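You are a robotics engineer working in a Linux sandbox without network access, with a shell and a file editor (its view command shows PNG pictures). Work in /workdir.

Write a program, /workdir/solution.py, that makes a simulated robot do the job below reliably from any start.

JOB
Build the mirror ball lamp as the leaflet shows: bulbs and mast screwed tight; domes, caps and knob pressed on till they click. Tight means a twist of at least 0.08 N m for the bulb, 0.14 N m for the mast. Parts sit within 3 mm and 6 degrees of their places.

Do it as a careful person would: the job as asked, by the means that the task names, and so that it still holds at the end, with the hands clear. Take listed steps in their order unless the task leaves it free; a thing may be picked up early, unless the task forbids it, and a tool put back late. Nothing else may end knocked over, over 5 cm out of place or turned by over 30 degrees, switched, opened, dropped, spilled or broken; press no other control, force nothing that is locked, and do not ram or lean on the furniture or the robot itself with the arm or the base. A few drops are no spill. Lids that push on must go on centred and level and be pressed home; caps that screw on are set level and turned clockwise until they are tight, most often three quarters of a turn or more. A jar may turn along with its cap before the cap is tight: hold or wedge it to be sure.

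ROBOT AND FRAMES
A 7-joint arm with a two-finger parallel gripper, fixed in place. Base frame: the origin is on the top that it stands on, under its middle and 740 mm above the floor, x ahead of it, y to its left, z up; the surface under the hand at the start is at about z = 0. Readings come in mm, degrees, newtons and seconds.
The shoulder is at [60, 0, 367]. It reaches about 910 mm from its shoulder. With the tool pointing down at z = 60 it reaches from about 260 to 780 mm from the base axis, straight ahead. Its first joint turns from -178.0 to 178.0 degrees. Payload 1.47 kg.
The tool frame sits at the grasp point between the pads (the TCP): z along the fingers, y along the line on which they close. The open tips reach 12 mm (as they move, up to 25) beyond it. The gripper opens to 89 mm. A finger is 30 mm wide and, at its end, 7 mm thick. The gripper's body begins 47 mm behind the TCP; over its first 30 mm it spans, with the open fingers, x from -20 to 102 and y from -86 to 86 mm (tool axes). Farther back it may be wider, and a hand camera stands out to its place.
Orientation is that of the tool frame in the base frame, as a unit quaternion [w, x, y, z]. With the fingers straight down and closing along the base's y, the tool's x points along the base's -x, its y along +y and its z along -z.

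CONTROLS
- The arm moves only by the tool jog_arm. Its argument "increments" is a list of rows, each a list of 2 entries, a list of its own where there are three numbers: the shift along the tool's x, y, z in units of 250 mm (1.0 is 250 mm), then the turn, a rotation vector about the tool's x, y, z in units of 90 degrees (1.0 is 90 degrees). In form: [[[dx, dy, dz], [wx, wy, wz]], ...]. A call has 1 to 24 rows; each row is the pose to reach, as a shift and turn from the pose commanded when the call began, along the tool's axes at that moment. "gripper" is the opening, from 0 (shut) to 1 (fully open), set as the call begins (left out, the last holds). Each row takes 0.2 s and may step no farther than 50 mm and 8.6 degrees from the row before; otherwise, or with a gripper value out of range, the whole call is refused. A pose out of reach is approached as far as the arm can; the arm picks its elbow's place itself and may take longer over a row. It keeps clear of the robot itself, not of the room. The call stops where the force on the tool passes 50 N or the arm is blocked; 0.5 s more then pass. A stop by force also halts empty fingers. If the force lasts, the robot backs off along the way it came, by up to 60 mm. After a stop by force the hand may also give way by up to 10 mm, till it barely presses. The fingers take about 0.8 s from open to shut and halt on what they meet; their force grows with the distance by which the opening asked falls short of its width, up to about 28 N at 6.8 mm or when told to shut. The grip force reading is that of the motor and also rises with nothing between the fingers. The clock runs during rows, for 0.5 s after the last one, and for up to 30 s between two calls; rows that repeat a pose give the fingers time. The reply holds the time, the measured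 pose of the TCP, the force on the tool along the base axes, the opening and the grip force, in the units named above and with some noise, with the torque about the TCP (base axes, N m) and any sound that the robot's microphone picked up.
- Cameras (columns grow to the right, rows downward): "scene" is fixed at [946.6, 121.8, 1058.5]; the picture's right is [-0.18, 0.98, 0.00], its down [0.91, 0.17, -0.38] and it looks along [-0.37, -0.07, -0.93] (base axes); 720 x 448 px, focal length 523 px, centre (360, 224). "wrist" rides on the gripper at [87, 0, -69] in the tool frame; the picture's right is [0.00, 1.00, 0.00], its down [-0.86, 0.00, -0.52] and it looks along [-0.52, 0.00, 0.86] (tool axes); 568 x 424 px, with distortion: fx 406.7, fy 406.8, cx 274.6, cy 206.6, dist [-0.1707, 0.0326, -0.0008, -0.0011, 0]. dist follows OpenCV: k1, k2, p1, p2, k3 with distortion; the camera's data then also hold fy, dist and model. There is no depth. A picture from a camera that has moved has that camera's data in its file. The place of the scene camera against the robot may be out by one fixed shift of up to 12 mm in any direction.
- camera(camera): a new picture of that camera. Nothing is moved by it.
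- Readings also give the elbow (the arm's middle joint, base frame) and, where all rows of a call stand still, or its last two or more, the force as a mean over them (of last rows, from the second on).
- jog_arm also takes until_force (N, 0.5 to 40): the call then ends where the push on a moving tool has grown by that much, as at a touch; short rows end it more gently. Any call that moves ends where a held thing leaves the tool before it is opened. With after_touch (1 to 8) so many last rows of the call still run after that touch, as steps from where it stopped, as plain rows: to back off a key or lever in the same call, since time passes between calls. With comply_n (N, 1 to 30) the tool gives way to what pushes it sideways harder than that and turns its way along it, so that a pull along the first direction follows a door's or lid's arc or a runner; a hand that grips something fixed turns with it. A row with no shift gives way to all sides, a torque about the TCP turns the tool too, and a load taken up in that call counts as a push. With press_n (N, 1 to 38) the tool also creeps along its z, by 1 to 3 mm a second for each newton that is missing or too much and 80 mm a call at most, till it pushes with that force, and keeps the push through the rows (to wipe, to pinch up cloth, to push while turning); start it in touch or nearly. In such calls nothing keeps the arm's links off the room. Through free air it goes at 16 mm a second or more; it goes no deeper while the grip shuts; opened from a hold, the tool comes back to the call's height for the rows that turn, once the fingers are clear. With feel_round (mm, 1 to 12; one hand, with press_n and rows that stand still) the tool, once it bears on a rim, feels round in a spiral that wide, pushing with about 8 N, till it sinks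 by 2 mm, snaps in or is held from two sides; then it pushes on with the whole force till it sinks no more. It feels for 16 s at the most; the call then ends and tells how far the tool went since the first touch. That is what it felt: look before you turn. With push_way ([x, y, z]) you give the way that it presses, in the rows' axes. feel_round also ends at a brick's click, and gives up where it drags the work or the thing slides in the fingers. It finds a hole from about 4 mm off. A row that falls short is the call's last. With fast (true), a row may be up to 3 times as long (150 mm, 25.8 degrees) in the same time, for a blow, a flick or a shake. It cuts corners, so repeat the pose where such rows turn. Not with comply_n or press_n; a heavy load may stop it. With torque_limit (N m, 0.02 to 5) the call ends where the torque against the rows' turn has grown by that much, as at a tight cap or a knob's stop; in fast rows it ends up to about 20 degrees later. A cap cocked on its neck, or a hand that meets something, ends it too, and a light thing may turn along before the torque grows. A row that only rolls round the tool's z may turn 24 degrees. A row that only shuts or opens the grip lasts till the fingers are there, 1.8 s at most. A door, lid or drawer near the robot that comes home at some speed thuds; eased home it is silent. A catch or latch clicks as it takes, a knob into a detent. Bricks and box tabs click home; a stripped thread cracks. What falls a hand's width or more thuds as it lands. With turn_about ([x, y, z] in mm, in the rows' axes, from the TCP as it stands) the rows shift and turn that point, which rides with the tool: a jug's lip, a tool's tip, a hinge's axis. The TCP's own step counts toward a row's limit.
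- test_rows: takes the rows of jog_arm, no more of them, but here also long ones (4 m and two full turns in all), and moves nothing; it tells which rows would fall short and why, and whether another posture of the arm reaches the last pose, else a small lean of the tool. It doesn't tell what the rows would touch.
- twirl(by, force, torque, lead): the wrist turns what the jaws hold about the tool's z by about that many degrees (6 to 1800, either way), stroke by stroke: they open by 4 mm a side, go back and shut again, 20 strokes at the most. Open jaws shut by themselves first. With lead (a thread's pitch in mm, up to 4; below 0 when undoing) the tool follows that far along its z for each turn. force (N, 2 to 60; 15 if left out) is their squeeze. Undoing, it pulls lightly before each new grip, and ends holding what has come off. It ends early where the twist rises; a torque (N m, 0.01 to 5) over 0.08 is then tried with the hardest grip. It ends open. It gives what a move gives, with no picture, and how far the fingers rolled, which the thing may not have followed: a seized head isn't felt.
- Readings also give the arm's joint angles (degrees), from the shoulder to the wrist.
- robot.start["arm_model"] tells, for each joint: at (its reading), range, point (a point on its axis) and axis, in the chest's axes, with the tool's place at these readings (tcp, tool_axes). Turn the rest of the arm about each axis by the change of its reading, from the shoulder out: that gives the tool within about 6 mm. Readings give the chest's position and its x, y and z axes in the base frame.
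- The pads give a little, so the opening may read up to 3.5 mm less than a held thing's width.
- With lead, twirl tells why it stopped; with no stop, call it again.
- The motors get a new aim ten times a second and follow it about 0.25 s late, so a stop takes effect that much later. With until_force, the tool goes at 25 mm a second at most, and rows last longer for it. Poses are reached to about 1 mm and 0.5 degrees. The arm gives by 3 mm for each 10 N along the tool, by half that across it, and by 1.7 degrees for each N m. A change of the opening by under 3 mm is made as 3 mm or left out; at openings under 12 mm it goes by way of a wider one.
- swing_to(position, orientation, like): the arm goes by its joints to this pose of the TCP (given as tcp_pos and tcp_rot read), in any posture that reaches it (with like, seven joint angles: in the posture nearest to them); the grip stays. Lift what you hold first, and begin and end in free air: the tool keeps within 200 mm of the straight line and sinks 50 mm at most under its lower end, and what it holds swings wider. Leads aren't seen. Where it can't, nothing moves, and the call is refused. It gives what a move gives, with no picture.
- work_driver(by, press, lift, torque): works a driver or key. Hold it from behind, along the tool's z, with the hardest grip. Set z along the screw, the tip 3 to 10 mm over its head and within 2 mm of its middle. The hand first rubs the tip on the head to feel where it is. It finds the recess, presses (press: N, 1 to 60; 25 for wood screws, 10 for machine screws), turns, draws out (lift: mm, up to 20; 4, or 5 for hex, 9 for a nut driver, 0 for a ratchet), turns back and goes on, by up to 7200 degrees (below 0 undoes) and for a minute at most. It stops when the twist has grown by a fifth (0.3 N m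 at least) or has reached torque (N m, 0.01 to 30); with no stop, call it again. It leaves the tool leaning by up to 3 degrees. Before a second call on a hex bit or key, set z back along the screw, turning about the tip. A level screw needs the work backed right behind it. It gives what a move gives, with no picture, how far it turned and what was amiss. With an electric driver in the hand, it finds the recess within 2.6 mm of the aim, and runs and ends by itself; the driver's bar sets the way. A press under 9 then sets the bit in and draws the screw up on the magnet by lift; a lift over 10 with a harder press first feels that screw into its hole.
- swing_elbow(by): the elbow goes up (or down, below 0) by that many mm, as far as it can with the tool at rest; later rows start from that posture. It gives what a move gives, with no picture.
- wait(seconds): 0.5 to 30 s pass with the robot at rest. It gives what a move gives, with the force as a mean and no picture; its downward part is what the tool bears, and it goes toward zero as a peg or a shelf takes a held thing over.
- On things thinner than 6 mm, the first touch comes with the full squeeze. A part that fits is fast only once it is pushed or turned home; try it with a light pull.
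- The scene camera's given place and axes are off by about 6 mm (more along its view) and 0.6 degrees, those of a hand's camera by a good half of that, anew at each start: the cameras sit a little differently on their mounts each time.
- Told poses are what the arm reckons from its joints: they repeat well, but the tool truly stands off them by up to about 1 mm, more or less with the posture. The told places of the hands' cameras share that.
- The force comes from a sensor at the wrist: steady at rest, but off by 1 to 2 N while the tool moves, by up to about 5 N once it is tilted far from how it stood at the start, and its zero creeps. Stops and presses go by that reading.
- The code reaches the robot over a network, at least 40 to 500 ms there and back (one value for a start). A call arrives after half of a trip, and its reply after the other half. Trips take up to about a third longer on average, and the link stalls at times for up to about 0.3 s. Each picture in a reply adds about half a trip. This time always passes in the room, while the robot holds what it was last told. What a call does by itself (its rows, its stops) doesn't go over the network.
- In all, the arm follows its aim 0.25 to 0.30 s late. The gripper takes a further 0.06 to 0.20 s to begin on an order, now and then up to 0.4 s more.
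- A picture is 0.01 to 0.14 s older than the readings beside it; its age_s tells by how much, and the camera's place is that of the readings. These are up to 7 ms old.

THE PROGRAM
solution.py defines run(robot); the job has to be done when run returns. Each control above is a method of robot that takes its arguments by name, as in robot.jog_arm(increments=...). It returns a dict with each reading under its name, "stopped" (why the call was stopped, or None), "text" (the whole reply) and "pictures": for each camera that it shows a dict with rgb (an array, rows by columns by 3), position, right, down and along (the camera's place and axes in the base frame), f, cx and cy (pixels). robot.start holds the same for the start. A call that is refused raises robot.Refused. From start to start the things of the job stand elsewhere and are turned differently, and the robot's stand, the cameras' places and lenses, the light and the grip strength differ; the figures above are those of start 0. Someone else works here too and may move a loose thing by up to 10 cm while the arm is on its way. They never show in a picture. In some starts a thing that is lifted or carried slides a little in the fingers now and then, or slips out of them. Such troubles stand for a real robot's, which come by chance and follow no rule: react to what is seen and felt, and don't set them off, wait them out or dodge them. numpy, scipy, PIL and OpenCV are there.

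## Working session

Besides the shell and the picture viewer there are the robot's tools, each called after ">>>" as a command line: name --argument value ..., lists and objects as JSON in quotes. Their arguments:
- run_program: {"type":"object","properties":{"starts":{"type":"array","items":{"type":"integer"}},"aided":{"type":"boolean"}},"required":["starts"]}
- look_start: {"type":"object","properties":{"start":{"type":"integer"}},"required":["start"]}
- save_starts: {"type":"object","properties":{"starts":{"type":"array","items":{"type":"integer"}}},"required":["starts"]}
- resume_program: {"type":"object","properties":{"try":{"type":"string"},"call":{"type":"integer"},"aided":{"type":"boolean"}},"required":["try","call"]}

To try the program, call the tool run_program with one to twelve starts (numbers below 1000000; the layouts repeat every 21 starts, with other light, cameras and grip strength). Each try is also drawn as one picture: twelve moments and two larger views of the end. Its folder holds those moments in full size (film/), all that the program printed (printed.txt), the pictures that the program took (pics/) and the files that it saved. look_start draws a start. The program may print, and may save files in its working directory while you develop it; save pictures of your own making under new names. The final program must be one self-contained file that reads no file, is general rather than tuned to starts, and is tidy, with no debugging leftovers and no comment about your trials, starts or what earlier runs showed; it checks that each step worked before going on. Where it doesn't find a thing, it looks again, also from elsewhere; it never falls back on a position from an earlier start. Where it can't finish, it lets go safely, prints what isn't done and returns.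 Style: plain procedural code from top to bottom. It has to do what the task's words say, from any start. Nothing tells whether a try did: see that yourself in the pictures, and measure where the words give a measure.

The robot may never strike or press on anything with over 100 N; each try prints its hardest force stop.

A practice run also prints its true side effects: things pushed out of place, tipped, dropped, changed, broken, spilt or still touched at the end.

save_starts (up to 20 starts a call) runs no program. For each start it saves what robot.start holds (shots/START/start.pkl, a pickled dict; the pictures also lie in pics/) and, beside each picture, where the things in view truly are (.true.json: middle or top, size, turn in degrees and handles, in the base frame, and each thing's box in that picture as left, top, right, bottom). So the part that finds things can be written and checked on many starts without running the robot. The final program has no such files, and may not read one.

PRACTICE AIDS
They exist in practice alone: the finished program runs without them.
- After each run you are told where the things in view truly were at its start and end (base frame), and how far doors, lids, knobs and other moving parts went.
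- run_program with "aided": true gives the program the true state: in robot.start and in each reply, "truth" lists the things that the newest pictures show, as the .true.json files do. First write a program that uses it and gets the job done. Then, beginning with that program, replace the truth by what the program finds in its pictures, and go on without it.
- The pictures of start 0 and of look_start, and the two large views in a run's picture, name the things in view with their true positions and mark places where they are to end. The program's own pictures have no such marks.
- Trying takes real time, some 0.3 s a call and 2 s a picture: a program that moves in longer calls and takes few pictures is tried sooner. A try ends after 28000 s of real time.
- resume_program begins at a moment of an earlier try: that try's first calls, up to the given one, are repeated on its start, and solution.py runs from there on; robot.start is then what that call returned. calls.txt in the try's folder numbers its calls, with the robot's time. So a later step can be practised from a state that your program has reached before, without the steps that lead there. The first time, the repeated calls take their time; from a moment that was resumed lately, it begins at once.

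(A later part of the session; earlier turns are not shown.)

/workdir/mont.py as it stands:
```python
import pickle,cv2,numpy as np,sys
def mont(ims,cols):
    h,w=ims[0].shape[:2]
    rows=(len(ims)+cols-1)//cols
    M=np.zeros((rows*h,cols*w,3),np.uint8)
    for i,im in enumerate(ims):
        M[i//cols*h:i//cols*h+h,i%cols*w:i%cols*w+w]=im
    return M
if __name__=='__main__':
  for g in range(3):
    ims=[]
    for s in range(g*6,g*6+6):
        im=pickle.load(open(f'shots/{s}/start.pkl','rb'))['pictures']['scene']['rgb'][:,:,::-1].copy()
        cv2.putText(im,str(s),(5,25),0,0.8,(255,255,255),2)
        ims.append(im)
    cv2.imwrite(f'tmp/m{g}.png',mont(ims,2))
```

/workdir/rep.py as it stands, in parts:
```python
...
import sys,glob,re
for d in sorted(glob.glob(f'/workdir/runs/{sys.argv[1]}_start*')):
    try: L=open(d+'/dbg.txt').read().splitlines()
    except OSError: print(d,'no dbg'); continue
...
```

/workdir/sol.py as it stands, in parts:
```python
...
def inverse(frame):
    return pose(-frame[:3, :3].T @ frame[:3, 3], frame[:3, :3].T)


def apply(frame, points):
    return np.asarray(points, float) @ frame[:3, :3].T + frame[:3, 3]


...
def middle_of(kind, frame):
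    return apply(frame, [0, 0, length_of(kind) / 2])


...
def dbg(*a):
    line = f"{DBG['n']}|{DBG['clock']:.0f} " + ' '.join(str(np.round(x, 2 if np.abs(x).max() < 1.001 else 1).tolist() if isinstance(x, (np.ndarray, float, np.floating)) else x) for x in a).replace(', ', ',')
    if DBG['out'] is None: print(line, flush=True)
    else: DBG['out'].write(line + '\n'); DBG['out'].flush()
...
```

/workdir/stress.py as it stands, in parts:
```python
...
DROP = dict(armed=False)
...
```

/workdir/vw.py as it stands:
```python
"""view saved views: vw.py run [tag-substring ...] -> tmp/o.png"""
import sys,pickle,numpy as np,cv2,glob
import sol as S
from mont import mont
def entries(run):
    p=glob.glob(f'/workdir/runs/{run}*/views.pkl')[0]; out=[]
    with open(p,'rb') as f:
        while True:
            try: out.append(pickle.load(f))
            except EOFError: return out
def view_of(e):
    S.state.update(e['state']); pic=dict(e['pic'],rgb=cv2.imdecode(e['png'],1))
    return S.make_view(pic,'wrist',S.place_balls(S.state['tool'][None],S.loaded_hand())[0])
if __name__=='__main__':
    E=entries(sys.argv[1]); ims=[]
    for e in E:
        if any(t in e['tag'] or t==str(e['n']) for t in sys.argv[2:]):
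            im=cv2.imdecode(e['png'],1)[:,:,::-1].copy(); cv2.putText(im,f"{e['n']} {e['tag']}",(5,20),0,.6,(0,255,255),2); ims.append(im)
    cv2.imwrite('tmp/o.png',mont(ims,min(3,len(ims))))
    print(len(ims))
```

>>> run_program --starts '[1,4,7,10,13,16]' --aided true

```text
start 1: the program ran to its end; ended at 4986 s after 2326 calls; force stops 0; side effects: mb bulb on the floor; picture: runs/037_start1/film.png
truly, at the start (base frame, mm): lamp base middle [495.0, 141.0, 33.0], turned 45.0 degrees; reflector middle [456.0, -49.0, 8.0], turned -56.0 degrees; reflector middle [423.0, -232.0, 8.0], turned -168.0 degrees; reflector middle [279.0, -179.0, 8.0], turned 39.0 degrees; reflector middle [399.0, -120.0, 8.0], turned 15.0 degrees; fuse middle [700.0, 99.0, 21.0], turned 45.0 degrees; collar middle [664.0, 250.0, 7.0], turned -150.0 degrees; mirror ball middle [688.0, 491.0, 45.0], turned -78.0 degrees; bulb middle [592.0, -70.0, 13.0], turned -24.0 degrees; red dome middle [320.0, 94.0, 38.0], turned 48.0 degrees; bulb middle [687.0, 170.0, 13.0], turned -4.0 degrees; yellow dome middle [801.0, 225.0, 25.0], turned 9.0 degrees; bulb middle [496.0, -175.0, 13.0], turned -27.0 degrees; green dome middle [301.0, -93.0, 38.0], turned 25.0 degrees; bulb middle [593.0, 258.0, 13.0], turned 27.0 degrees; blue dome middle [381.0, 13.0, 25.0], turned -106.0 degrees
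truly, at the end (base frame, mm): lamp base middle [494.0, 142.0, 33.0], turned 45.0 degrees; reflector middle [406.0, 132.0, 56.0], turned -40.0 degrees; reflector middle [504.0, 231.0, 56.0], turned -61.0 degrees; reflector middle [561.0, 35.0, 8.0], turned 37.0 degrees; reflector middle [583.0, 152.0, 56.0], turned 14.0 degrees; fuse middle [540.0, 247.0, 43.0], turned -64.0 degrees; collar middle [664.0, 250.0, 7.0], turned -150.0 degrees; mirror ball middle [688.0, 491.0, 45.0], turned -78.0 degrees; bulb middle [582.0, 153.0, 77.0], turned 79.0 degrees; red dome middle [320.0, 94.0, 38.0], turned 48.0 degrees; bulb middle [405.0, 131.0, 77.0], turned 129.0 degrees; yellow dome middle [807.0, 191.0, 25.0], turned -80.0 degrees; green dome middle [301.0, -93.0, 38.0], turned 25.0 degrees; bulb middle [504.0, 230.0, 77.0], turned 90.0 degrees; blue dome middle [381.0, 13.0, 25.0], turned -106.0 degrees; fuse cap middle [799.0, 188.0, 15.0], turned -79.0 degrees
: the reflector is not where it was
reflector: the reflector is not where it was
reflector: the reflector is not where it was
reflector: the reflector is not where it was
reflector: the reflector is not where it was
reflector: the reflector is not where it was
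reflector: the reflector is not where it was
reflector: the reflector is not where it was
reflector: the reflector is not where it was
reflector: the reflector is not where it was
reflector: the reflector is not where it was
reflector: the reflector is not where it was
reflector: the reflector is not where it was
reflector: the reflector is not where it was
reflector: the reflector is not where it was
reflector: the reflector is not where it was
reflector: the reflector is not where it was
reflector: the reflector is not where it was
reflector: the reflector is not where it was
bulb: the bulb was dropped
bulb: the bulb was dropped
bulb: the bulb is not to be seen
bulb: the bulb is not to be seen
bulb: the bulb is not to be seen
bulb: the fingers did not close on the bulb
bulb: the fingers did not close on the bulb
bulb: the bulb is not where it was
bulb: the bulb is not where it was
bulb: a move was stopped: stopped in row 11: the force on the tool changed by as much as was asked; the commanded pose now lies on the row's line, as far along as the tool got
bulb: the bulb is not where it was
bulb: the fingers did not close on the bulb
bulb: the bulb is not where it was
bulb: the bulb is not to be seen
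bulb: the fingers met something on their way to the part
bulb: the bulb is not to be seen
bulb: the fingers did not close on the bulb
bulb: the bulb is not where it was
bulb: the bulb is not where it was
bulb: the bulb is not to be seen
bulb: the bulb is not to be seen
mast: the mast was dropped
mast: the mast is not to be seen
mast: the mast is not to be seen
mast: the mast is not to be seen
mast: the mast is not to be seen
mast: the mast is not to be seen
mast: the mast is not to be seen
mast: the mast is not where it was
mast: the mast is not where it was
mast: the mast is not to be seen
mast: the mast is not to be seen
mast: the fingers did not close on the mast
mast: the mast is not to be seen
mast: the mast is not to be seen
mast: there is no way to take the mast
mast: there is no way to take the mast
mast: there is no way to take the mast
mast: there is no way to take the mast
mast: the mast is not to be seen
mast: the mast is not to be seen
failed ['fuse', 'fuse cap', 'reflector', 'bulb', 'mast']

start 4: the program ran to its end; ended at 5082 s after 2456 calls; force stops 0; side effects: mb fuse on the floor; mb fuse cap on the floor; picture: runs/037_start4/film.png
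truly, at the start (base frame, mm): lamp base middle [456.0, 80.0, 33.0], turned 150.0 degrees; reflector middle [409.0, -203.0, 8.0], turned 40.0 degrees; reflector middle [337.0, -268.0, 8.0], turned 39.0 degrees; reflector middle [392.0, -300.0, 8.0], turned -29.0 degrees; reflector middle [236.0, -355.0, 8.0], turned -155.0 degrees; fuse middle [665.0, -7.0, 21.0], turned 45.0 degrees; collar middle [752.0, 60.0, 7.0], turned 141.0 degrees; mirror ball middle [620.0, 191.0, 45.0], turned -130.0 degrees; bulb middle [265.0, -133.0, 13.0], turned 41.0 degrees; bulb middle [723.0, -27.0, 13.0], turned -52.0 degrees; yellow dome middle [739.0, 304.0, 25.0], turned -104.0 degrees; bulb middle [669.0, 113.0, 13.0], turned 35.0 degrees; green dome middle [210.0, -64.0, 38.0], turned 43.0 degrees; bulb middle [590.0, -189.0, 11.0], turned -45.0 degrees; blue dome middle [356.0, -71.0, 38.0], turned 21.0 degrees; fuse cap middle [868.0, 198.0, 14.0], turned -116.0 degrees
truly, at the end (base frame, mm): lamp base middle [456.0, 79.0, 33.0], turned 150.0 degrees; reflector middle [486.0, 52.0, 48.0], turned 46.0 degrees; mirror ball middle [455.0, 80.0, 150.0], turned -144.0 degrees; red dome middle [544.0, 92.0, 78.0], turned 94.0 degrees; yellow dome middle [423.0, 162.0, 78.0], turned 76.0 degrees; green dome middle [368.0, 67.0, 78.0], turned 146.0 degrees; blue dome middle [489.0, -3.0, 78.0], turned 55.0 degrees; speed knob middle [490.0, 138.0, 53.0], turned -163.0 degrees; mast middle [456.0, 79.0, 128.0], turned -1.0 degrees; tip cap middle [478.0, -147.0, 9.0], turned 146.0 degrees; leaflet middle [268.0, 282.0, 133.0], turned 47.0 degrees
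rs
fuse: the fuse slipped out of the fingers
fuse: the fuse is not where it was
fuse: the fuse is not where it was
fuse cap: the fuse cap was dropped
fuse cap: the fuse cap is not to be seen
fuse cap: the fuse cap is not to be seen
fuse cap: the fuse cap is not to be seen
fuse cap: the fuse cap is not to be seen
fuse cap: the fuse cap is not to be seen
fuse cap: the fuse cap is not to be seen
fuse cap: the fuse cap is not to be seen
fuse cap: the fuse cap is not to be seen
fuse cap: the fuse cap is not to be seen
fuse cap: the fuse cap is not to be seen
fuse cap: the fuse cap is not to be seen
fuse cap: the fuse cap is not to be seen
fuse cap: the fuse cap is not to be seen
fuse cap: the fuse cap is not to be seen
fuse cap: the fuse cap is not to be seen
fuse cap: the fuse cap is not to be seen
fuse cap: the fuse cap is not to be seen
fuse cap: the fuse cap is not to be seen
fuse cap: the fuse cap is not to be seen
reflector: the reflector was dropped
reflector: the reflector was dropped
reflector: the reflector is not where it was
reflector: the reflector is not where it was
reflector: the reflector is not where it was
reflector: the reflector is not where it was
reflector: the reflector is not where it was
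bulb: the bulb is not where it was
bulb: the bulb was dropped
bulb: the bulb is not to be seen
bulb: the bulb is not to be seen
bulb: the fingers did not close on the bulb
bulb: the bulb is not seen in its place
mast: the mast was dropped
mast: the fingers met something on their way to the part
green dome: the green dome was dropped
green dome: the green dome is not where it was
collar: the collar was dropped
top cap: the top cap is not where it was
top cap: the top cap is not where it was
top cap: the top cap is not where it was
top cap: the top cap is not where it was
top cap: the top cap is not where it was
top cap: the top cap is not where it was
top cap: the top cap is not where it was
top cap: the top cap is not where it was
top cap: the top cap is not where it was
top cap: the top cap is not where it was
top cap: the top cap is not where it was
top cap: the top cap is not where it was
top cap: the top cap is not where it was
top cap: the top cap is not where it was
top cap: the top cap is not where it was
top cap: the top cap is not where it was
top cap: the top cap is not where it was
top cap: the top cap is not where it was
top cap: the top cap is not where it was
top cap: the top cap is not where it was
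failed ['fuse', 'fuse cap', 'top cap']

start 7: the program ran to its end; ended at 3549 s after 2063 calls; force stops 0; side effects: mb fuse on the floor; picture: runs/037_start7/film.png
truly, at the start (base frame, mm): lamp base middle [522.0, 72.0, 33.0], turned -35.0 degrees; reflector middle [490.0, -206.0, 8.0], turned 46.0 degrees; reflector middle [542.0, -244.0, 8.0], turned -87.0 degrees; reflector middle [419.0, -159.0, 8.0], turned 136.0 degrees; reflector middle [478.0, -284.0, 8.0], turned 170.0 degrees; fuse middle [735.0, -7.0, 21.0], turned 45.0 degrees; collar middle [698.0, 306.0, 7.0], turned -151.0 degrees; mirror ball middle [660.0, 203.0, 45.0], turned 44.0 degrees; bulb middle [399.0, -68.0, 13.0], turned 5.0 degrees; red dome middle [339.0, 6.0, 25.0], turned -120.0 degrees; bulb middle [624.0, -211.0, 13.0], turned -60.0 degrees; yellow dome middle [555.0, 360.0, 25.0], turned -105.0 degrees; bulb middle [630.0, -41.0, 13.0], turned -135.0 degrees; green dome middle [352.0, -295.0, 25.0], turned 100.0 degrees; bulb middle [739.0, 61.0, 13.0], turned -65.0 degrees; blue dome middle [270.0, -75.0, 25.0], turned -143.0 degrees
truly, at the end (base frame, mm): lamp base middle [522.0, 72.0, 33.0], turned -35.0 degrees; collar middle [522.0, 72.0, 99.0], turned -65.0 degrees; mirror ball middle [1093.0, 387.0, 31.0], turned 0.0 degrees; red dome middle [433.0, 67.0, 78.0], turned -79.0 degrees; yellow dome middle [547.0, -14.0, 78.0], turned -77.0 degrees; green dome middle [611.0, 76.0, 78.0], turned -65.0 degrees; blue dome middle [496.0, 157.0, 78.0], turned 86.0 degrees; fuse cap middle [561.0, 127.0, 62.0], turned 37.0 degrees; speed knob middle [483.0, 16.0, 53.0], turned -111.0 degrees; mast middle [522.0, 72.0, 128.0], turned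 58.0 degrees; tip cap middle [522.0, 72.0, 205.0], turned 57.0 degrees; leaflet middle [291.0, 200.0, 133.0], turned 40.0 degrees
fuse: the fuse was dropped
fuse: the fuse slipped out of the fingers
fuse: the fuse slipped out of the fingers
fuse: the mast is not where it was
fuse: the fuse lies too far off
fuse: the fuse lies too far off
fuse: the fuse lies too far off
fuse: the fuse lies too far off
fuse: the fuse lies too far off
fuse: the fuse lies too far off
fuse: the fuse lies too far off
fuse: the fuse lies too far off
fuse: the mast slipped out of the fingers
fuse: the fuse lies too far off
fuse: the fuse lies too far off
fuse: the fuse lies too far off
fuse: the fuse lies too far off
fuse: the fuse lies too far off
fuse: the fuse lies too far off
fuse: the fuse lies too far off
knob: the mast was dropped
fuse cap: the fuse cap was dropped
fuse cap: the fuse cap does not go on
reflector: the reflector was dropped
mast: the mast was dropped
collar: the collar was dropped
collar: the collar slipped out of the fingers
ball: the ball was dropped
ball: the ball is not to be seen
ball: the ball is not to be seen
ball: the ball is not to be seen
ball: the ball is not to be seen
ball: the ball is not to be seen
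ball: the ball is not to be seen
ball: the ball is not to be seen
ball: the ball is not to be seen
ball: the ball is not to be seen
ball: the ball is not to be seen
ball: the ball is not to be seen
ball: the ball is not to be seen
ball: the ball is not to be seen
ball: the ball is not to be seen
ball: the ball is not to be seen
ball: the ball is not to be seen
ball: the ball is not to be seen
ball: the ball is not to be seen
ball: the ball is not to be seen
top cap: the top cap was dropped
failed ['fuse', 'ball']

start 10: the program ran to its end; ended at 4231 s after 2246 calls; force stops 1, the hardest at 50 N; side effects: none; picture: runs/037_start10/film.png
truly, at the start (base frame, mm): lamp base middle [318.0, -389.0, 33.0], turned -45.0 degrees; reflector middle [40.0, -400.0, 8.0], turned 82.0 degrees; reflector middle [110.0, -211.0, 8.0], turned 3.0 degrees; reflector middle [62.0, -281.0, 8.0], turned 120.0 degrees; reflector middle [-2.0, -327.0, 8.0], turned -101.0 degrees; collar middle [186.0, -598.0, 7.0], turned 44.0 degrees; mirror ball middle [519.0, -438.0, 45.0], turned 151.0 degrees; bulb middle [286.0, -548.0, 13.0], turned 44.0 degrees; red dome middle [283.0, -196.0, 25.0], turned 113.0 degrees; bulb middle [73.0, -470.0, 13.0], turned -150.0 degrees; yellow dome middle [489.0, -556.0, 25.0], turned -141.0 degrees; bulb middle [146.0, -342.0, 13.0], turned -148.0 degrees; green dome middle [-83.0, -262.0, 25.0], turned 93.0 degrees; bulb middle [383.0, -579.0, 13.0], turned 79.0 degrees; blue dome middle [181.0, -126.0, 25.0], turned 93.0 degrees; fuse cap middle [451.0, -731.0, 14.0], turned 30.0 degrees
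truly, at the end (base frame, mm): lamp base middle [316.0, -389.0, 33.0], turned -46.0 degrees; reflector middle [150.0, -473.0, 26.0], turned -114.0 degrees; fuse middle [233.0, 20.0, 3.0], turned 153.0 degrees; mirror ball middle [316.0, -389.0, 150.0], turned 180.0 degrees; red dome middle [228.0, -376.0, 78.0], turned -153.0 degrees; yellow dome middle [325.0, -477.0, 78.0], turned -115.0 degrees; green dome middle [404.0, -401.0, 78.0], turned 113.0 degrees; blue dome middle [307.0, -300.0, 78.0], turned -27.0 degrees; fuse cap middle [373.0, -198.0, 12.0], turned 24.0 degrees; speed knob middle [267.0, -436.0, 53.0], turned 112.0 degrees; mast middle [316.0, -389.0, 128.0], turned 147.0 degrees; tip cap middle [367.0, -432.0, 49.0], turned 65.0 degrees; bulb rack middle [194.0, -510.0, 9.0], turned -45.0 degrees; leaflet middle [525.0, -192.0, 133.0], turned -48.0 degrees
ere it was
knob: the knob is not where it was
knob: the knob is not where it was
knob: the knob is not where it was
knob: the fingers did not close on the knob
fuse cap: the fuse cap was dropped
fuse cap: the fuse cap is not where it was
fuse cap: the fuse cap is not where it was
fuse cap: the fingers met something on their way to the part
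fuse cap: the fuse cap is not where it was
fuse cap: the fuse cap is not to be seen
fuse cap: the fuse cap is not to be seen
fuse cap: the fingers did not close on the fuse cap
fuse cap: the fingers met something on their way to the part
fuse cap: the fuse cap is not where it was
fuse cap: the fingers met something on their way to the part
fuse cap: the top cap is not where it was
fuse cap: there is no way to take the fuse cap
fuse cap: the fuse cap is not where it was
fuse cap: the fuse cap is not where it was
fuse cap: the fuse cap is not where it was
fuse cap: the fuse cap is not where it was
fuse cap: the fuse cap is not where it was
fuse cap: the fuse cap is not where it was
fuse cap: the fuse cap is not where it was
reflector: the reflector was dropped
reflector: the reflector was dropped
reflector: the reflector is not where it was
reflector: the reflector is not where it was
reflector: the reflector is not where it was
reflector: the reflector is not where it was
bulb: the bulb is not where it was
bulb: the bulb was dropped
bulb: the bulb was dropped
mast: the mast was dropped
mast: the mast slipped out of the fingers
yellow dome: the yellow dome slipped out of the fingers
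collar: the collar was dropped
top cap: the top cap was dropped
top cap: there is no way to take the top cap
top cap: there is no way to take the top cap
top cap: there is no way to take the top cap
top cap: there is no way to take the top cap
top cap: there is no way to take the top cap
top cap: there is no way to take the top cap
top cap: there is no way to take the top cap
top cap: there is no way to take the top cap
top cap: there is no way to take the top cap
top cap: there is no way to take the top cap
top cap: there is no way to take the top cap
top cap: there is no way to take the top cap
top cap: there is no way to take the top cap
top cap: there is no way to take the top cap
top cap: there is no way to take the top cap
top cap: there is no way to take the top cap
top cap: there is no way to take the top cap
top cap: there is no way to take the top cap
top cap: there is no way to take the top cap
failed ['fuse', 'fuse cap', 'top cap']

start 13: the program ran to its end; ended at 5773 s after 2739 calls; force stops 0; side effects: mb green on the floor; picture: runs/037_start13/film.png
truly, at the start (base frame, mm): lamp base middle [424.0, 141.0, 33.0], turned 45.0 degrees; reflector middle [286.0, -245.0, 8.0], turned -50.0 degrees; reflector middle [326.0, 12.0, 8.0], turned -83.0 degrees; reflector middle [577.0, -41.0, 8.0], turned -51.0 degrees; reflector middle [391.0, -93.0, 8.0], turned -157.0 degrees; fuse middle [629.0, 99.0, 21.0], turned 45.0 degrees; collar middle [744.0, 289.0, 7.0], turned 100.0 degrees; mirror ball middle [730.0, 176.0, 45.0], turned -56.0 degrees; bulb middle [479.0, 26.0, 13.0], turned 158.0 degrees; red dome middle [246.0, 66.0, 25.0], turned -157.0 degrees; bulb middle [571.0, 114.0, 13.0], turned 111.0 degrees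; yellow dome middle [613.0, 298.0, 25.0], turned 160.0 degrees; bulb middle [529.0, 69.0, 13.0], turned 112.0 degrees; green dome middle [435.0, -169.0, 25.0], turned -154.0 degrees; bulb middle [566.0, 228.0, 13.0], turned 15.0 degrees; blue dome middle [197.0, -227.0, 25.0], turned 25.0 degrees
truly, at the end (base frame, mm): lamp base middle [420.0, 141.0, 33.0], turned 44.0 degrees; reflector middle [433.0, 229.0, 56.0], turned 28.0 degrees; reflector middle [159.0, -358.0, 8.0], turned 83.0 degrees; fuse middle [109.0, -121.0, 3.0], turned 178.0 degrees; collar middle [420.0, 141.0, 99.0], turned -60.0 degrees; mirror ball middle [420.0, 142.0, 150.0], turned -54.0 degrees; red dome middle [407.0, 53.0, 78.0], turned -35.0 degrees; bulb middle [433.0, 229.0, 77.0], turned -95.0 degrees; yellow dome middle [509.0, 150.0, 78.0], turned -47.0 degrees; blue dome middle [331.0, 133.0, 78.0], turned 88.0 degrees; fuse cap middle [373.0, 190.0, 62.0], turned 72.0 degrees; speed knob middle [467.0, 92.0, 53.0], turned -65.0 degrees; mast middle [420.0, 141.0, 128.0], turned -148.0 degrees; tip cap middle [420.0, 141.0, 205.0], turned -74.0 degrees; leaflet middle [252.0, 334.0, 133.0], turned 60.0 degrees; bulb rack middle [548.0, 16.0, 9.0], turned 45.0 degrees
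ere it was
reflector: the reflector lies too far off
reflector: the reflector lies too far off
reflector: the reflector lies too far off
reflector: the reflector lies too far off
reflector: the reflector lies too far off
reflector: the reflector lies too far off
reflector: the reflector lies too far off
bulb: the mast was dropped
bulb: the bulb is not where it was
bulb: the fingers did not close on the bulb
bulb: the bulb was dropped
mast: the mast was dropped
green dome: the green dome is not where it was
green dome: the green dome is not to be seen
green dome: the green dome is not to be seen
green dome: the green dome is not to be seen
green dome: the green dome is not to be seen
green dome: the green dome is not where it was
green dome: the green dome is not to be seen
green dome: the green dome is not to be seen
green dome: the green dome is not to be seen
green dome: the green dome is not to be seen
green dome: the green dome is not to be seen
green dome: the green dome is not to be seen
green dome: the green dome is not to be seen
green dome: the green dome is not to be seen
green dome: the green dome is not to be seen
green dome: the green dome is not to be seen
green dome: the green dome is not to be seen
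green dome: the green dome is not to be seen
green dome: the green dome is not to be seen
green dome: the green dome is not to be seen
red dome: a move was stopped: stopped in row 10: the force on the tool changed by as much as was asked; the commanded pose now lies on the row's line, as far along as the tool got
collar: the collar was dropped
collar: the collar is not where it was
collar: the collar is not where it was
collar: the fingers did not close on the collar
collar: the fingers did not close on the collar
collar: the fingers did not close on the collar
collar: the fingers did not close on the collar
collar: the fingers did not close on the collar
collar: the fingers did not close on the collar
collar: the collar slipped out of the fingers
collar: the fingers did not close on the collar
collar: the fingers did not close on the collar
collar: the fingers did not close on the collar
collar: the fingers did not close on the collar
collar: the fingers did not close on the collar
collar: the fingers did not close on the collar
collar: the fingers did not close on the collar
collar: the fingers did not close on the collar
collar: the fingers did not close on the collar
top cap: the top cap was dropped
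failed ['fuse', 'reflector', 'green dome']

start 16: the program ran to its end; ended at 3719 s after 2055 calls; force stops 0; side effects: mb tip on the floor; picture: runs/037_start16/film.png
truly, at the start (base frame, mm): lamp base middle [451.0, 225.0, 33.0], turned -49.0 degrees; reflector middle [401.0, -6.0, 8.0], turned 134.0 degrees; reflector middle [274.0, -150.0, 8.0], turned 61.0 degrees; reflector middle [328.0, 16.0, 8.0], turned 28.0 degrees; reflector middle [385.0, -120.0, 8.0], turned 74.0 degrees; fuse middle [673.0, 203.0, 21.0], turned 42.0 degrees; collar middle [477.0, 441.0, 7.0], turned 133.0 degrees; mirror ball middle [772.0, 321.0, 45.0], turned -22.0 degrees; bulb middle [541.0, 32.0, 13.0], turned -42.0 degrees; red dome middle [238.0, 155.0, 25.0], turned 32.0 degrees; bulb middle [326.0, -87.0, 13.0], turned -110.0 degrees; yellow dome middle [532.0, 586.0, 25.0], turned -64.0 degrees; bulb middle [458.0, -51.0, 13.0], turned -59.0 degrees; green dome middle [232.0, -5.0, 38.0], turned 41.0 degrees; bulb middle [641.0, 357.0, 13.0], turned -176.0 degrees; blue dome middle [273.0, 75.0, 38.0], turned 66.0 degrees
truly, at the end (base frame, mm): lamp base middle [449.0, 223.0, 33.0], turned -49.0 degrees; fuse middle [393.0, 333.0, 3.0], turned 130.0 degrees; mirror ball middle [449.0, 223.0, 150.0], turned -26.0 degrees; red dome middle [361.0, 240.0, 78.0], turned -78.0 degrees; yellow dome middle [453.0, 134.0, 78.0], turned 31.0 degrees; green dome middle [536.0, 206.0, 78.0], turned 112.0 degrees; blue dome middle [445.0, 312.0, 78.0], turned 138.0 degrees; fuse cap middle [500.0, 268.0, 62.0], turned -77.0 degrees; speed knob middle [397.0, 179.0, 53.0], turned 116.0 degrees; mast middle [449.0, 223.0, 128.0], turned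 8.0 degrees; bulb rack middle [586.0, 124.0, 9.0], turned 42.0 degrees
fuse: the fuse was dropped
fuse: the fuse is not where it was
fuse: the fuse is not where it was
fuse: the fuse is not where it was
fuse: the fingers did not close on the fuse
fuse: the fuse slipped out of the fingers
fuse: the fuse slipped out of the fingers
fuse: there is no way to take the fuse
fuse: the fingers did not close on the fuse
fuse: there is no way to take the fuse
fuse: there is no way to take the fuse
fuse: there is no way to take the fuse
fuse: there is no way to take the fuse
fuse: there is no way to take the fuse
fuse: there is no way to take the fuse
fuse: there is no way to take the fuse
fuse: there is no way to take the fuse
fuse: there is no way to take the fuse
fuse: there is no way to take the fuse
fuse: there is no way to take the fuse
knob: the knob was dropped
knob: there is no way to take the knob
knob: the knob is not where it was
knob: the knob is not where it was
fuse cap: the fuse cap was dropped
bulb: the bulb is not where it was
bulb: there is no way to set the bulb down
bulb: the bulb lies otherwise than it seemed
mast: the mast is not where it was
yellow dome: the yellow dome was dropped
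collar: the collar was dropped
top cap: the top cap was dropped
top cap: the top cap is not to be seen
top cap: the top cap is not to be seen
top cap: the top cap is not to be seen
top cap: the top cap is not to be seen
top cap: the top cap is not to be seen
top cap: the top cap is not to be seen
top cap: the top cap is not to be seen
top cap: the top cap is not to be seen
top cap: the top cap is not to be seen
top cap: the top cap is not to be seen
top cap: the top cap is not to be seen
top cap: the top cap is not to be seen
top cap: the top cap is not to be seen
top cap: the top cap is not to be seen
top cap: the top cap is not to be seen
top cap: the top cap is not to be seen
top cap: the top cap is not to be seen
top cap: the top cap is not to be seen
top cap: the top cap is not to be seen
failed ['fuse', 'top cap']
```

```bash
cd /workdir; cat > drops.py <<'EOF'
"""drops.py RUN: per step with a drop or failure: where it fell, outcome"""
import sys,glob,re,pickle,numpy as np,collections
from vw import entries
import sol as S
NAME={'knob':'speed knob','top cap':'tip cap','ball':'mirror ball'}
for d in sorted(glob.glob(f'runs/{sys.argv[1]}_start*')):
    L=open(d+'/dbg.txt').read().splitlines(); E=entries(d[5:]); print('##',d[5:])
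    idx=[i for i,l in enumerate(L) if 'checkpoint before' in l]+[len(L)]
    for a,b in zip(idx,idx[1:]):
        seg=L[a:b]; tr=[l.split('TROUBLE ')[1] for l in seg if 'TROUBLE' in l]
        dr=[l for l in seg if ' DROP ' in l]
        if not dr and len(tr)<3: continue
        kind=L[a].split(' ',4)[4]; where=''
        if dr:
            n=int(dr[0].split('|')[0]); n2=int(L[b-1].split('|')[0]); p=np.array(eval(re.search(r'\[.*\]',dr[0])[0])); k=dr[0].split('DROP ')[1].split(' [')[0]
            e0=[e for e in E if e['n']>n][0]
            others=[S.middle_of(k,t['pose']) for t in e0['state']['things'] if t['kind']==k and t['pose'] is not None]
            for e in E:
                if n<e['n']<=n2:
                    c=[t for t in e['truth'] or [] if t['name']==NAME.get(k,k) and all(np.linalg.norm(np.array(t['centre'])-o)>12 for o in others)]
                    if c:
                        t=c[0]; q=np.array(t['centre']); l=S.apply(S.inverse(e['state']['lamp']['pose']),q)
                        where=f"{k if k!=kind else ''} z{p[2]:.0f} went {np.linalg.norm((q-p)[:2]):.0f} r{np.hypot(*q[:2]):.0f} lamp{l.round().astype(int).tolist()} tilt{t['tilt']}"; break
            else: where=f'z{p[2]:.0f} never seen'
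        c=collections.Counter(re.sub(r'the |is |\b'+kind+r'\b','',t)[:22].strip() for t in tr if 'dropped' not in t and 'FAILED' not in t)
        print(' ','FAIL' if any('FAILED' in t for t in tr) else 'ok  ',L[a].split('|')[0],kind,where.replace(', ',','),'|',', '.join(f'{v}x {k}' for k,v in c.items()))
EOF
PYTHONPATH=.:$PYTHONPATH python3 drops.py 037
```

```text
## 037_start1
  FAIL 26 fuse  z127 went 56 r656 lamp[123,120,4] tilt90 | 15x not where it was, 3x there no way to take, 1x fingers did not close
  FAIL 297 fuse cap  z125 went 138 r628 lamp[76,108,15] tilt180 | 10x not to be seen, 9x not where it was
  ok   986 reflector z116 never seen | 
  FAIL 1025 reflector  | 20x not where it was
  ok   1234 bulb z94 never seen | 
  FAIL 1298 bulb z121 never seen | 7x not to be seen, 4x fingers did not close, 6x not where it was, 1x a move was stopped: st, 1x fingers met something
  FAIL 1838 mast z171 never seen | 12x not to be seen, 2x not where it was, 1x fingers did not close, 4x there no way to take
## 037_start10
  FAIL 29 fuse  z84 went 31 r664 lamp[141,-125,4] tilt90 | 8x not where it was, 1x fingers met something, 7x there no way to take, 1x fingers did not close, 2x slipped out of finger
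  ok   470 knob z133 never seen | 10x not where it was, 1x not to be seen, 1x fingers did not close
  FAIL 730 fuse cap  z213 went 60 r603 lamp[95,142,13] tilt90 | 11x not where it was, 3x fingers met something, 2x not to be seen, 1x fingers did not close, 1x top cap not where it w, 1x there no way to take
  ok   1130 reflector  z113 went 30 r328 lamp[-175,-3,8] tilt180 | 
  ok   1193 reflector  z125 went 11 r496 lamp[-57,-177,26] tilt0 | 
  ok   1263 reflector  | 4x not where it was
  ok   1406 bulb  z75 went 105 r594 lamp[35,-218,13] tilt92 | 
  ok   1484 bulb  z118 went 101 r341 lamp[-182,-82,13] tilt92 | 
  ok   1526 mast z167 never seen | 1x slipped out of finger
  ok   1919 collar  z237 went 38 r594 lamp[72,-120,8] tilt0 | 
  FAIL 1978 top cap z205 never seen | 19x there no way to take
## 037_start13
  FAIL 25 fuse  z135 went 50 r539 lamp[97,-6,43] tilt90 | 9x not where it was, 8x there no way to take, 1x fingers did not close, 1x slipped out of finger
  ok   363 knob z117 never seen | 
  ok   418 fuse cap z145 never seen | 1x does not go on
  ok   539 reflector  z127 went 31 r393 lamp[-46,31,52] tilt15 | 
  FAIL 673 reflector  | 6x not where it was, 3x fingers met something, 2x fingers did not close, 1x there no way to take, 1x slipped out of finger, 7x lies too far off
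  ok   1021 bulb z78 never seen | 
  ok   1110 bulb  z129 went 33 r480 lamp[-41,-129,13] tilt92 | 1x fingers did not close
  ok   1247 mast z134 never seen | 
  FAIL 1393 green dome  | 2x not where it was, 18x not to be seen
  ok   2199 collar  z240 went 46 r404 lamp[-34,21,58] tilt70 | 2x not where it was, 15x fingers did not close, 1x slipped out of finger
  ok   2684 top cap z142 never seen | 
## 037_start16
  FAIL 29 fuse  z72 went 48 r656 lamp[123,120,4] tilt90 | 3x not where it was, 2x fingers did not close, 2x slipped out of finger, 12x there no way to take
  ok   416 knob z94 never seen | 1x there no way to take, 2x not where it was
  ok   590 fuse cap  z94 went 99 r628 lamp[76,108,15] tilt180 | 
  ok   1108 yellow dome  z284 went 354 r900 lamp[-241,406,27] tilt90 | 
  ok   1273 collar  z284 went 29 r613 lamp[-32,120,8] tilt0 | 
  FAIL 1336 top cap z186 never seen | 19x not to be seen
## 037_start4
  FAIL 33 fuse  z121 went 36 r575 lamp[-140,4,2] tilt90 | 4x not where it was, 11x slipped out of finger, 4x fingers did not close
  FAIL 628 fuse cap  z189 went 625 r1092 lamp[-713,65,-726] tilt90 | 19x not to be seen
  ok   1358 reflector  z149 went 46 r405 lamp[-35,192,8] tilt180 | 
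  ok   1398 reflector  z116 went 8 r478 lamp[-39,26,47] tilt0 | 1x not where it was
  ok   1488 reflector  | 4x not where it was
  ok   1644 bulb  z167 went 98 r503 lamp[-126,152,17] tilt107 | 2x not to be seen, 1x fingers did not close, 1x not seen in its place
  ok   1852 mast  z116 went 102 r597 lamp[16,-196,9] tilt95 | 1x fingers met something
  ok   2016 green dome  z101 went 174 r466 lamp[-99,188,25] tilt90 | 1x not where it was
  ok   2242 collar  z158 went 5 r731 lamp[-240,-128,15] tilt90 | 
  FAIL 2317 top cap  | 20x not where it was
## 037_start7
  FAIL 35 fuse  z137 went 17 r691 lamp[134,96,3] tilt90 | 2x slipped out of finger, 1x mast not where it was, 15x lies too far off, 1x mast slipped out of fi
  ok   469 knob z77 never seen | 
  ok   509 fuse cap  z201 went 117 r587 lamp[20,66,52] tilt90 | 1x does not go on
  ok   698 reflector  z128 went 2 r566 lamp[135,-142,8] tilt0 | 
  ok   883 mast z88 never seen | 
  ok   1217 collar  z189 went 179 r898 lamp[204,319,8] tilt180 | 1x slipped out of finger
  FAIL 1274 ball  z205 went 522 r1159 lamp[286,587,33] tilt71 | 19x not to be seen
  ok   2006 top cap z223 never seen | 
```

```bash
cd /workdir; sed -i "s#p=glob.glob(f'/workdir/runs/{run}\*/views.pkl')\[0\]#p=f'/workdir/runs/{run}/views.pkl'#" vw.py; for s in 16 4; do awk '/checkpoint before 1 /{exit} /before 0 /{p=1} p' runs/037_start$s/dbg.txt | grep -v "checkpoint\|swing refused" | cut -c1-190 | head -$((s==16?52:40)); echo; done
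```

```text
29|41 ===== fuse c3.2/sl-0/tilt0/o18 702.8
32|63 rack [0.45,0.3,0.2] [0.82,0.65,0.53]
32|63 fuse [-0.08,-0.04,-0.09] [0.65,0.51,1.0]
39|73 grip fuse 6.4 expected 6.2 F [0.1,0.3,0.0]
40|74 carry 1.0
41|75 DROP fuse [669.6,209.3,71.8] tilt 0.9
43|79 TROUBLE the fuse was dropped
47|84 assign fuse [0.67,0.55]
51|91 refit fuse [1.0,-1.3,0.0] turn 177.2 score 0.03 of 0.67 err -
51|91 TROUBLE the fuse is not where it was
55|96 assign fuse [0.33,0.31]
57|99 lamp [-0.3,1.0,-0.1] edges 0.97 share 0.89 1
61|108 assign fuse [0.63,0.61]
61|108 ===== fuse c3.4/sl-0/tilt6/o18 575.9
64|114 refit fuse [0.09,-0.58,0.01] turn 0.17 score 0.03 of 0.63 err [143.8,-110.6,-53.3] tilt 90/6
64|114 TROUBLE the fuse is not where it was
68|119 assign fuse [0.37,0.31]
70|122 lamp [0.08,-0.87,0.09] edges 0.96 share 0.78 1
74|130 assign fuse [0.65,0.64]
74|130 ===== fuse c2.9/sl-0/tilt2/o18 503.3
77|137 refit fuse [0.2,-1.9,0.1] turn 5.8 score 0.05 of 0.65 err [132.6,93.4,-53.3] tilt 90/7
77|137 TROUBLE the fuse is not where it was
81|141 assign fuse [0.58,0.31]
85|148 refit fuse [-1.6,-0.1,-0.0] turn 173.9 score 0.61 of 0.58 err [-0.4,-0.5,-0.1] tilt 90/90
85|148 ===== fuse NONE 657.1
85|148 rearrange c8.1/sl-90/tilt0/o14 (0,-5,14,np.float64(6.2),0.0)
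89|156 refit fuse [0.18,-0.46,0.01] turn 0.99 score 0.61 of 0.58 err [-0.6,-0.0,-0.1] tilt 90/90
93|163 grip fuse 6.0 expected 6.2 F [0.1,0.1,-0.1]
94|165 carry 0.88
97|169 held fuse foot [0.95,-0.38,-0.52] turn 0.22 [0.91,0.79,0.81,0.58,0.76,0.72,0.54,0.59] err [0.1,0.4,0.8] tilt 90/90
100|176    . z 26.4 F [0.4,-0.1,0.2] T [0.0,0.01,0.0] w 6.0 {'stopped': 'row 15: touch'}
100|176 put fuse [-0.03,0.66,-0.58] [0.3,-0.2,0.4]
102|180 ===== fuse NONE 439.1
102|180 rearrange c4.2/sl-90/tilt0/o14 (0,0,14,np.float64(6.2),0.0)
105|184 refit fuse [-1.0,0.5,-0.0] turn 1.7 score 0.69 of 0.58 err [0.0,-0.2,-0.1] tilt 90/90
112|194 grip fuse 6.0 expected 6.2 F [0.2,0.1,-0.2]
113|196 carry 0.75
115|197 held fuse foot [1.1,-0.3,-0.7] turn 0.17 [0.87,0.8,0.83,0.6,0.79,0.68,0.52,0.54] err [0.4,-0.2,1.1] tilt 90/90
118|204    . z 26.6 F [0.3,0.3,-0.2] T [-0.04,0.03,0.01] w 6.0 {'stopped': 'row 15: touch'}
118|204 put fuse [-0.23,0.6,-0.73] [0.0,0.0,0.2]
120|207 ===== fuse NONE 438.9
120|207 rearrange c4.2/sl-90/tilt0/o14 (0,0,14,np.float64(6.2),0.0)
123|212 refit fuse [-1.1,1.2,-0.0] turn 0.71 score 0.75 of 0.58 err [0.3,-0.8,-0.1] tilt 90/90
129|220 grip fuse 0.0 expected 6.2 F [-0.7,-0.4,7.6]
131|224 TROUBLE the fingers did not close on the fuse
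135|229 assign fuse [0.56,0.37]
139|233 refit fuse [-0.11,-0.74,-0.0] turn 2.7 score 0.63 of 0.56 err [0.5,-0.2,-0.1] tilt 90/90
139|233 ===== fuse NONE 437.6
139|233 rearrange c4.5/sl90/tilt0/o14 (0,0,14,np.float64(6.2),0.0)
143|243 refit fuse [-1.2,0.4,0.0] turn 0.87 score 0.65 of 0.56 err [1.7,-0.6,-0.1] tilt 90/90
150|252 grip fuse 6.0 expected 6.2 F [0.3,0.1,-0.3]
151|254 carry 0.89

33|60 ===== fuse c3.2/sl-0/tilt0/o18 664.3
36|85 rack [0.15,0.21,0.02] [0.92,0.82,0.63]
36|85 fuse [-0.45,-0.26,-0.0] [0.55,0.42,1.0]
43|96 grip fuse 6.4 expected 6.2 F [0.0,-0.3,-0.2]
44|98 carry 1.0
45|100 DROP fuse [610.5,7.5,121.2] tilt 4.3
46|101    . z 167.3 F [-0.2,-0.4,-0.1] T [0.06,-0.01,0.01] w 13.9 {'heard': 'thud'}
47|104 TROUBLE the fuse was dropped
51|109 assign fuse [0.62,0.54]
55|117 refit fuse [-0.7,-1.5,-0.0] turn 0.32 score 0.37 of 0.62 err -
55|117 TROUBLE the fuse is not where it was
59|123 assign fuse [0.63,0.33]
64|132 refit fuse [-0.3,-1.1,-0.0] turn 175.2 score 0.51 of 0.63 err [0.4,-0.8,-0.1] tilt 90/90
64|132 ===== fuse NONE 574.7
64|132 rearrange c4.5/sl90/tilt0/o14 (0,0,14,np.float64(6.2),0.0)
67|140 refit fuse [-0.01,0.06,0.0] turn 0.22 score 0.81 of 0.63 err [0.4,-0.9,-0.1] tilt 90/90
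71|148 grip fuse 5.5 expected 6.2 F [0.0,-0.1,-0.2]
72|150 carry 0.84
75|154 held fuse foot [-1.0,0.5,1.0] turn 0.06 [0.68,0.61,0.58,0.53,0.49,0.62,0.34,0.49] err [-1.2,-0.6,0.0] tilt 90/90
78|162    . z 27.0 F [0.1,-0.3,0.4] T [0.03,0.06,0.0] w 5.5 {'stopped': 'row 15: touch'}
78|162 put fuse [-0.01,-0.57,0.86] [0.2,-0.2,0.7]
80|166 ===== fuse NONE 418.2
80|166 rearrange c4.1/sl90/tilt0/o14 (0,0,14,np.float64(6.2),0.0)
83|170 refit fuse [1.6,0.2,-0.0] turn 0.22 score 0.78 of 0.63 err [-1.6,-1.6,-0.1] tilt 90/90
89|180 grip fuse 5.5 expected 6.2 F [0.1,-0.1,0.4]
90|182    . z 86.8 F [0.0,-0.4,-0.2] T [0.06,0.02,-0.01] w 0.0 {'stopped': 'row 5: the held thing left the tool'}
90|182 TROUBLE the fuse slipped out of the fingers
94|188 assign fuse [0.51,0.46]
98|194 refit fuse [-0.21,-0.41,0.0] turn 179.3 score 0.64 of 0.51 err [-1.6,-0.9,-0.1] tilt 90/90
98|194 ===== fuse NONE 428.2
98|194 rearrange c4.1/sl90/tilt0/o14 (0,0,14,np.float64(6.2),0.0)
101|201 refit fuse [-0.35,0.17,-0.0] turn 2.6 score 0.78 of 0.51 err [-1.3,-1.1,-0.1] tilt 90/90
106|210 grip fuse 6.1 expected 6.2 F [0.2,-0.2,0.8]
107|212 carry 0.67
109|214 held fuse foot [0.39,0.72,0.72] turn 0.19 [0.59,0.48,0.39,0.28,0.42,0.29,0.3,0.22] err [-1.1,-1.5,-0.3] tilt 90/90
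112|222    . z 26.4 F [0.0,-0.2,0.3] T [-0.01,0.0,-0.01] w 6.1 {'stopped': 'row 14: touch'}
112|222 put fuse [0.01,-0.1,0.48] [-0.2,0.0,0.4]
114|226 ===== fuse NONE 417.7
114|226 rearrange c4.1/sl90/tilt0/o14 (0,0,14,np.float64(6.2),0.0)
117|231 refit fuse [0.07,-0.87,-0.0] turn 0.26 score 0.75 of 0.51 err [-2.1,-1.0,-0.1] tilt 90/90
```

```bash
cd /workdir; cat > seg.py <<'EOF'
import sys,re
run,a,n=sys.argv[1],int(sys.argv[2]),int(sys.argv[3]); pat=sys.argv[4] if len(sys.argv)>4 else '.'
k=0
for l in open(f'runs/{run}/dbg.txt'):
    if int(l.split('|')[0])>=a and not re.search('checkpoint|swing refused| carry | lamp \[',l) and re.search(pat,l):
        print(re.sub(r'\|\d+','',l.rstrip(),1).replace('np.float64','')[:150]); k+=1
        if k>=n: break
EOF
python3 seg.py 037_start1 1025 12; echo; python3 seg.py 037_start4 2317 14; echo; python3 seg.py 037_start10 470 40 'assign|refit|DROP|grip'; echo;  python3 seg.py 037_start10 730 36 'assign|refit|DROP|grip|met'
```

```text
1025 seated reflector [-0.36,0.09,0.43] [0.67,0.86,1.0] err [-0.3,-0.3,0.7] tilt 0/0
1025 ===== reflector NONE 554.9
1025 rearrange c8.8/sl150/tilt30/o18 True
1028 refit reflector [0.74,-0.13,-0.0] turn 0.01 score 0.14 of 0.55 err [0.5,0.2,8.5] tilt 31/180
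1028 TROUBLE the reflector is not where it was
1032 assign reflector [0.48,0.46]
1032 ===== reflector c5.0/sl-0/tilt0/o18 553.9
1035 refit reflector [1.4,-1.3,0.0] turn 0.0 score 0.16 of 0.48 err [0.9,0.8,8.5] tilt 31/0
1035 TROUBLE the reflector is not where it was
1039 assign reflector [0.5,0.45]
1039 ===== reflector c5.2/sl-0/tilt0/o18 554.4
1042 refit reflector [1.2,-0.9,0.0] turn 0.0 score 0.14 of 0.5 err [0.6,0.5,8.5] tilt 31/0

2317 seated ball [-1.4,-0.0,0.5] [0.61,0.92,1.0] err [0.3,1.4,-0.3] tilt 0/0
2317 ===== top cap c3.3/sl-0/tilt0/o18 486.3
2321 refit top cap [0.91,-0.67,-0.0] turn 0.0 score 0.04 of 0.75 err -
2321 TROUBLE the top cap is not where it was
2325 assign top cap [0.95]
2325 ===== top cap NONE 499.7
2325 rearrange c7.7/sl-20/tilt20/o14 (0,5,14,(16.0),0.0)
2328 refit top cap [-0.31,0.48,-0.01] turn 0.0 score 0.28 of 0.75 err -
2328 TROUBLE the top cap is not where it was
2332 assign top cap [0.76]
2332 ===== top cap NONE 499.5
2332 rearrange c7.9/sl-20/tilt20/o14 (0,5,14,(16.0),0.0)
2335 refit top cap [-0.45,0.66,-0.01] turn 0.0 score 0.29 of 0.75 err -
2335 TROUBLE the top cap is not where it was

470 refit fuse [0.3,-0.34,-0.0] turn 174.8 score 0.74 of 0.56 err [-0.1,0.3,-0.1] tilt 90/90
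475 refit knob [0.12,-0.14,0.01] turn 0.01 score 0.89 of 0.75 err -
479 grip knob 20.9 expected 21.0 F [0.1,0.4,0.5]
481 DROP knob [313.8,-507.8,133.2] tilt 1.3
487 assign knob [0.53,0.51]
492 refit knob [1.2,-2.9,0.0] turn 0.65 score 0.5 of 0.53 err -
495 refit knob [-5.4,-1.6,0.0] turn 0.22 score 0.07 of 0.53 err -
499 assign knob [0.38,0.36]
505 assign knob []
533 assign knob [0.24,0.0]
539 assign knob []
564 assign knob [0.48,0.48]
569 refit knob [1.0,1.5,0.0] turn 1.5 score 0.06 of 0.48 err -
573 assign knob [0.53,0.48]
577 refit knob [0.8,4.4,0.0] turn 175.3 score 0.06 of 0.53 err -
581 assign knob [0.4,0.36]
585 refit knob [1.2,-4.7,0.0] turn 178.8 score 0.24 of 0.4 err -
588 refit knob [0.24,0.14,-0.0] turn 0.01 score 0.0 of 0.4 err -
592 assign knob [0.46,0.33]
596 refit knob [-0.01,0.54,0.0] turn 179.8 score 0.13 of 0.46 err -
600 assign knob [0.54,0.49]
604 refit knob [-2.3,-3.0,0.0] turn 4.5 score 0.37 of 0.54 err -
607 refit knob [0.96,-0.34,-0.0] turn 0.55 score 0.02 of 0.54 err -
611 assign knob [0.68,0.48]
616 refit knob [0.6,-1.8,0.0] turn 0.2 score 0.15 of 0.68 err -
620 assign knob [0.47,0.23]
624 refit knob [-1.1,-2.2,-0.0] turn 179.4 score 0.42 of 0.47 err -
627 refit knob [-3.1,0.9,0.0] turn 0.05 score 0.03 of 0.47 err -
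631 assign knob [0.48,0.35]
635 refit knob [-1.4,2.0,0.0] turn 0.11 score 0.43 of 0.48 err -
638 refit knob [-0.37,0.65,0.01] turn 0.47 score 0.03 of 0.48 err -
642 assign knob [0.48,0.35]
646 refit knob [-2.9,2.8,-0.0] turn 0.5 score 0.3 of 0.48 err -
649 refit knob [-1.5,0.7,0.0] turn 0.86 score 0.04 of 0.48 err -
653 assign knob [0.48,0.39]
657 refit knob [4.4,-2.1,0.0] turn 179.5 score 0.34 of 0.48 err -
660 refit knob [3.4,3.9,-0.0] turn 0.32 score 0.24 of 0.48 err -
664 grip knob 0.0 expected 21.0 F [0.7,0.8,0.5]
670 assign knob [0.36,0.3]
676 assign knob [0.94]

734 refit fuse cap [0.17,0.27,0.01] turn 0.09 score 0.92 of 0.75 err [1.1,-0.1,0.7] tilt 0/0
741 grip fuse cap 23.5 expected 24.0 F [1.1,1.0,0.0]
744 DROP fuse cap [498.2,-416.7,212.9] tilt 20.3
750 assign fuse cap [0.12]
756 assign fuse cap []
777 assign fuse cap [0.44]
781 refit fuse cap [-4.8,-0.4,-0.0] turn 0.0 score 0.27 of 0.44 err [11.1,-2.6,-1.3] tilt 90/0
785 assign fuse cap []
791 assign fuse cap []
819 assign fuse cap [0.51]
822 refit fuse cap [-4.6,-0.7,0.0] turn 0.01 score 0.24 of 0.51 err [11.3,-2.2,-1.3] tilt 90/0
826 assign fuse cap [0.22]
832 assign fuse cap []
857 assign fuse cap [0.52]
860 refit fuse cap [6.4,-0.4,0.0] turn 0.01 score 0.28 of 0.52 err [0.5,-2.7,-1.3] tilt 90/0
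863 TROUBLE the fingers met something on their way to the part
867 assign fuse cap [0.27]
872 refit fuse cap [-0.5,-4.3,0.0] turn 162.0 score 0.13 of 0.27 err [13.0,15.5,-0.0] tilt 90/90
876 assign fuse cap []
882 assign fuse cap []
909 assign fuse cap [0.07]
915 assign fuse cap []
946 assign fuse cap []
954 assign fuse cap []
981 assign fuse cap [0.52]
985 refit fuse cap [-3.1,-1.7,0.0] turn 0.0 score 0.25 of 0.52 err [9.5,-1.1,-1.3] tilt 90/0
990 grip fuse cap 34.1 expected 24.0 F [0.3,1.6,0.9]
996 assign fuse cap []
1002 assign fuse cap []
1028 assign fuse cap [0.46]
1031 refit fuse cap [1.3,-0.2,0.0] turn 0.03 score 0.44 of 0.46 err [5.3,-2.2,-1.3] tilt 90/180
1034 TROUBLE the fingers met something on their way to the part
1038 assign fuse cap [0.31,0.26]
1043 refit fuse cap [1.1,-0.1,0.0] turn 179.0 score 0.16 of 0.31 err [12.0,12.9,-0.0] tilt 90/90
1047 refit fuse cap [2.0,0.5,-0.0] turn 4.1 score 0.08 of 0.31 err [10.0,12.4,-0.0] tilt 90/90
1051 assign fuse cap [0.35]/workdir/seg.py:5: SyntaxWarning: invalid escape sequence '\['
  if int(l.split('|')[0])>=a and not re.search('checkpoint|swing refused| carry | lamp \[',l) and re.search(pat,l):
/workdir/seg.py:6: DeprecationWarning: 'count' is passed as positional argument
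  print(re.sub(r'\|\d+','',l.rstrip(),1).replace('np.float64','')[:150]); k+=1
/workdir/seg.py:5: SyntaxWarning: invalid escape sequence '\['
  if int(l.split('|')[0])>=a and not re.search('checkpoint|swing refused| carry | lamp \[',l) and re.search(pat,l):
/workdir/seg.py:6: DeprecationWarning: 'count' is passed as positional argument
  print(re.sub(r'\|\d+','',l.rstrip(),1).replace('np.float64','')[:150]); k+=1
/workdir/seg.py:5: SyntaxWarning: invalid escape sequence '\['
  if int(l.split('|')[0])>=a and not re.search('checkpoint|swing refused| carry | lamp \[',l) and re.search(pat,l):
/workdir/seg.py:6: DeprecationWarning: 'count' is passed as positional argument
  print(re.sub(r'\|\d+','',l.rstrip(),1).replace('np.float64','')[:150]); k+=1
/workdir/seg.py:5: SyntaxWarning: invalid escape sequence '\['
  if int(l.split('|')[0])>=a and not re.search('checkpoint|swing refused| carry | lamp \[',l) and re.search(pat,l):
/workdir/seg.py:6: DeprecationWarning: 'count' is passed as positional argument
  print(re.sub(r'\|\d+','',l.rstrip(),1).replace('np.float64','')[:150]); k+=1
```

```bash
cd /workdir; sed -i "s/re.search('checkpoint/re.search(r'checkpoint/; s/l.rstrip(),1)/l.rstrip(),count=1)/" seg.py; cat > vw2.py <<'EOF'
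"""vw2.py run:n run:n ... -> tmp/o.png (small)"""
import sys,cv2
from vw import entries
from mont import mont
ims=[]; C={}
for a in sys.argv[1:]:
    run,n=a.split(':'); 
    if run not in C: C={run:entries(run)}
    e=min(C[run],key=lambda e:abs(e['n']-int(n)))
    im=cv2.imdecode(e['png'],1)[:,:,::-1].copy(); cv2.putText(im,f"{run[9:]}:{e['n']} {e['tag']}",(5,20),0,.7,(0,255,255),2); ims.append(cv2.resize(im,None,fx=.75,fy=.75,interpolation=cv2.INTER_AREA))
cv2.imwrite('tmp/o.png',mont(ims,min(3,len(ims))))
EOF
PYTHONPATH=.:$PYTHONPATH python3 vw2.py 037_start1:1035 037_start4:2325 037_start4:2335 037_start10:485 037_start10:487 037_start10:676 037_start10:750 037_start10:822 037_start10:1031
```

```text
(no output)
```

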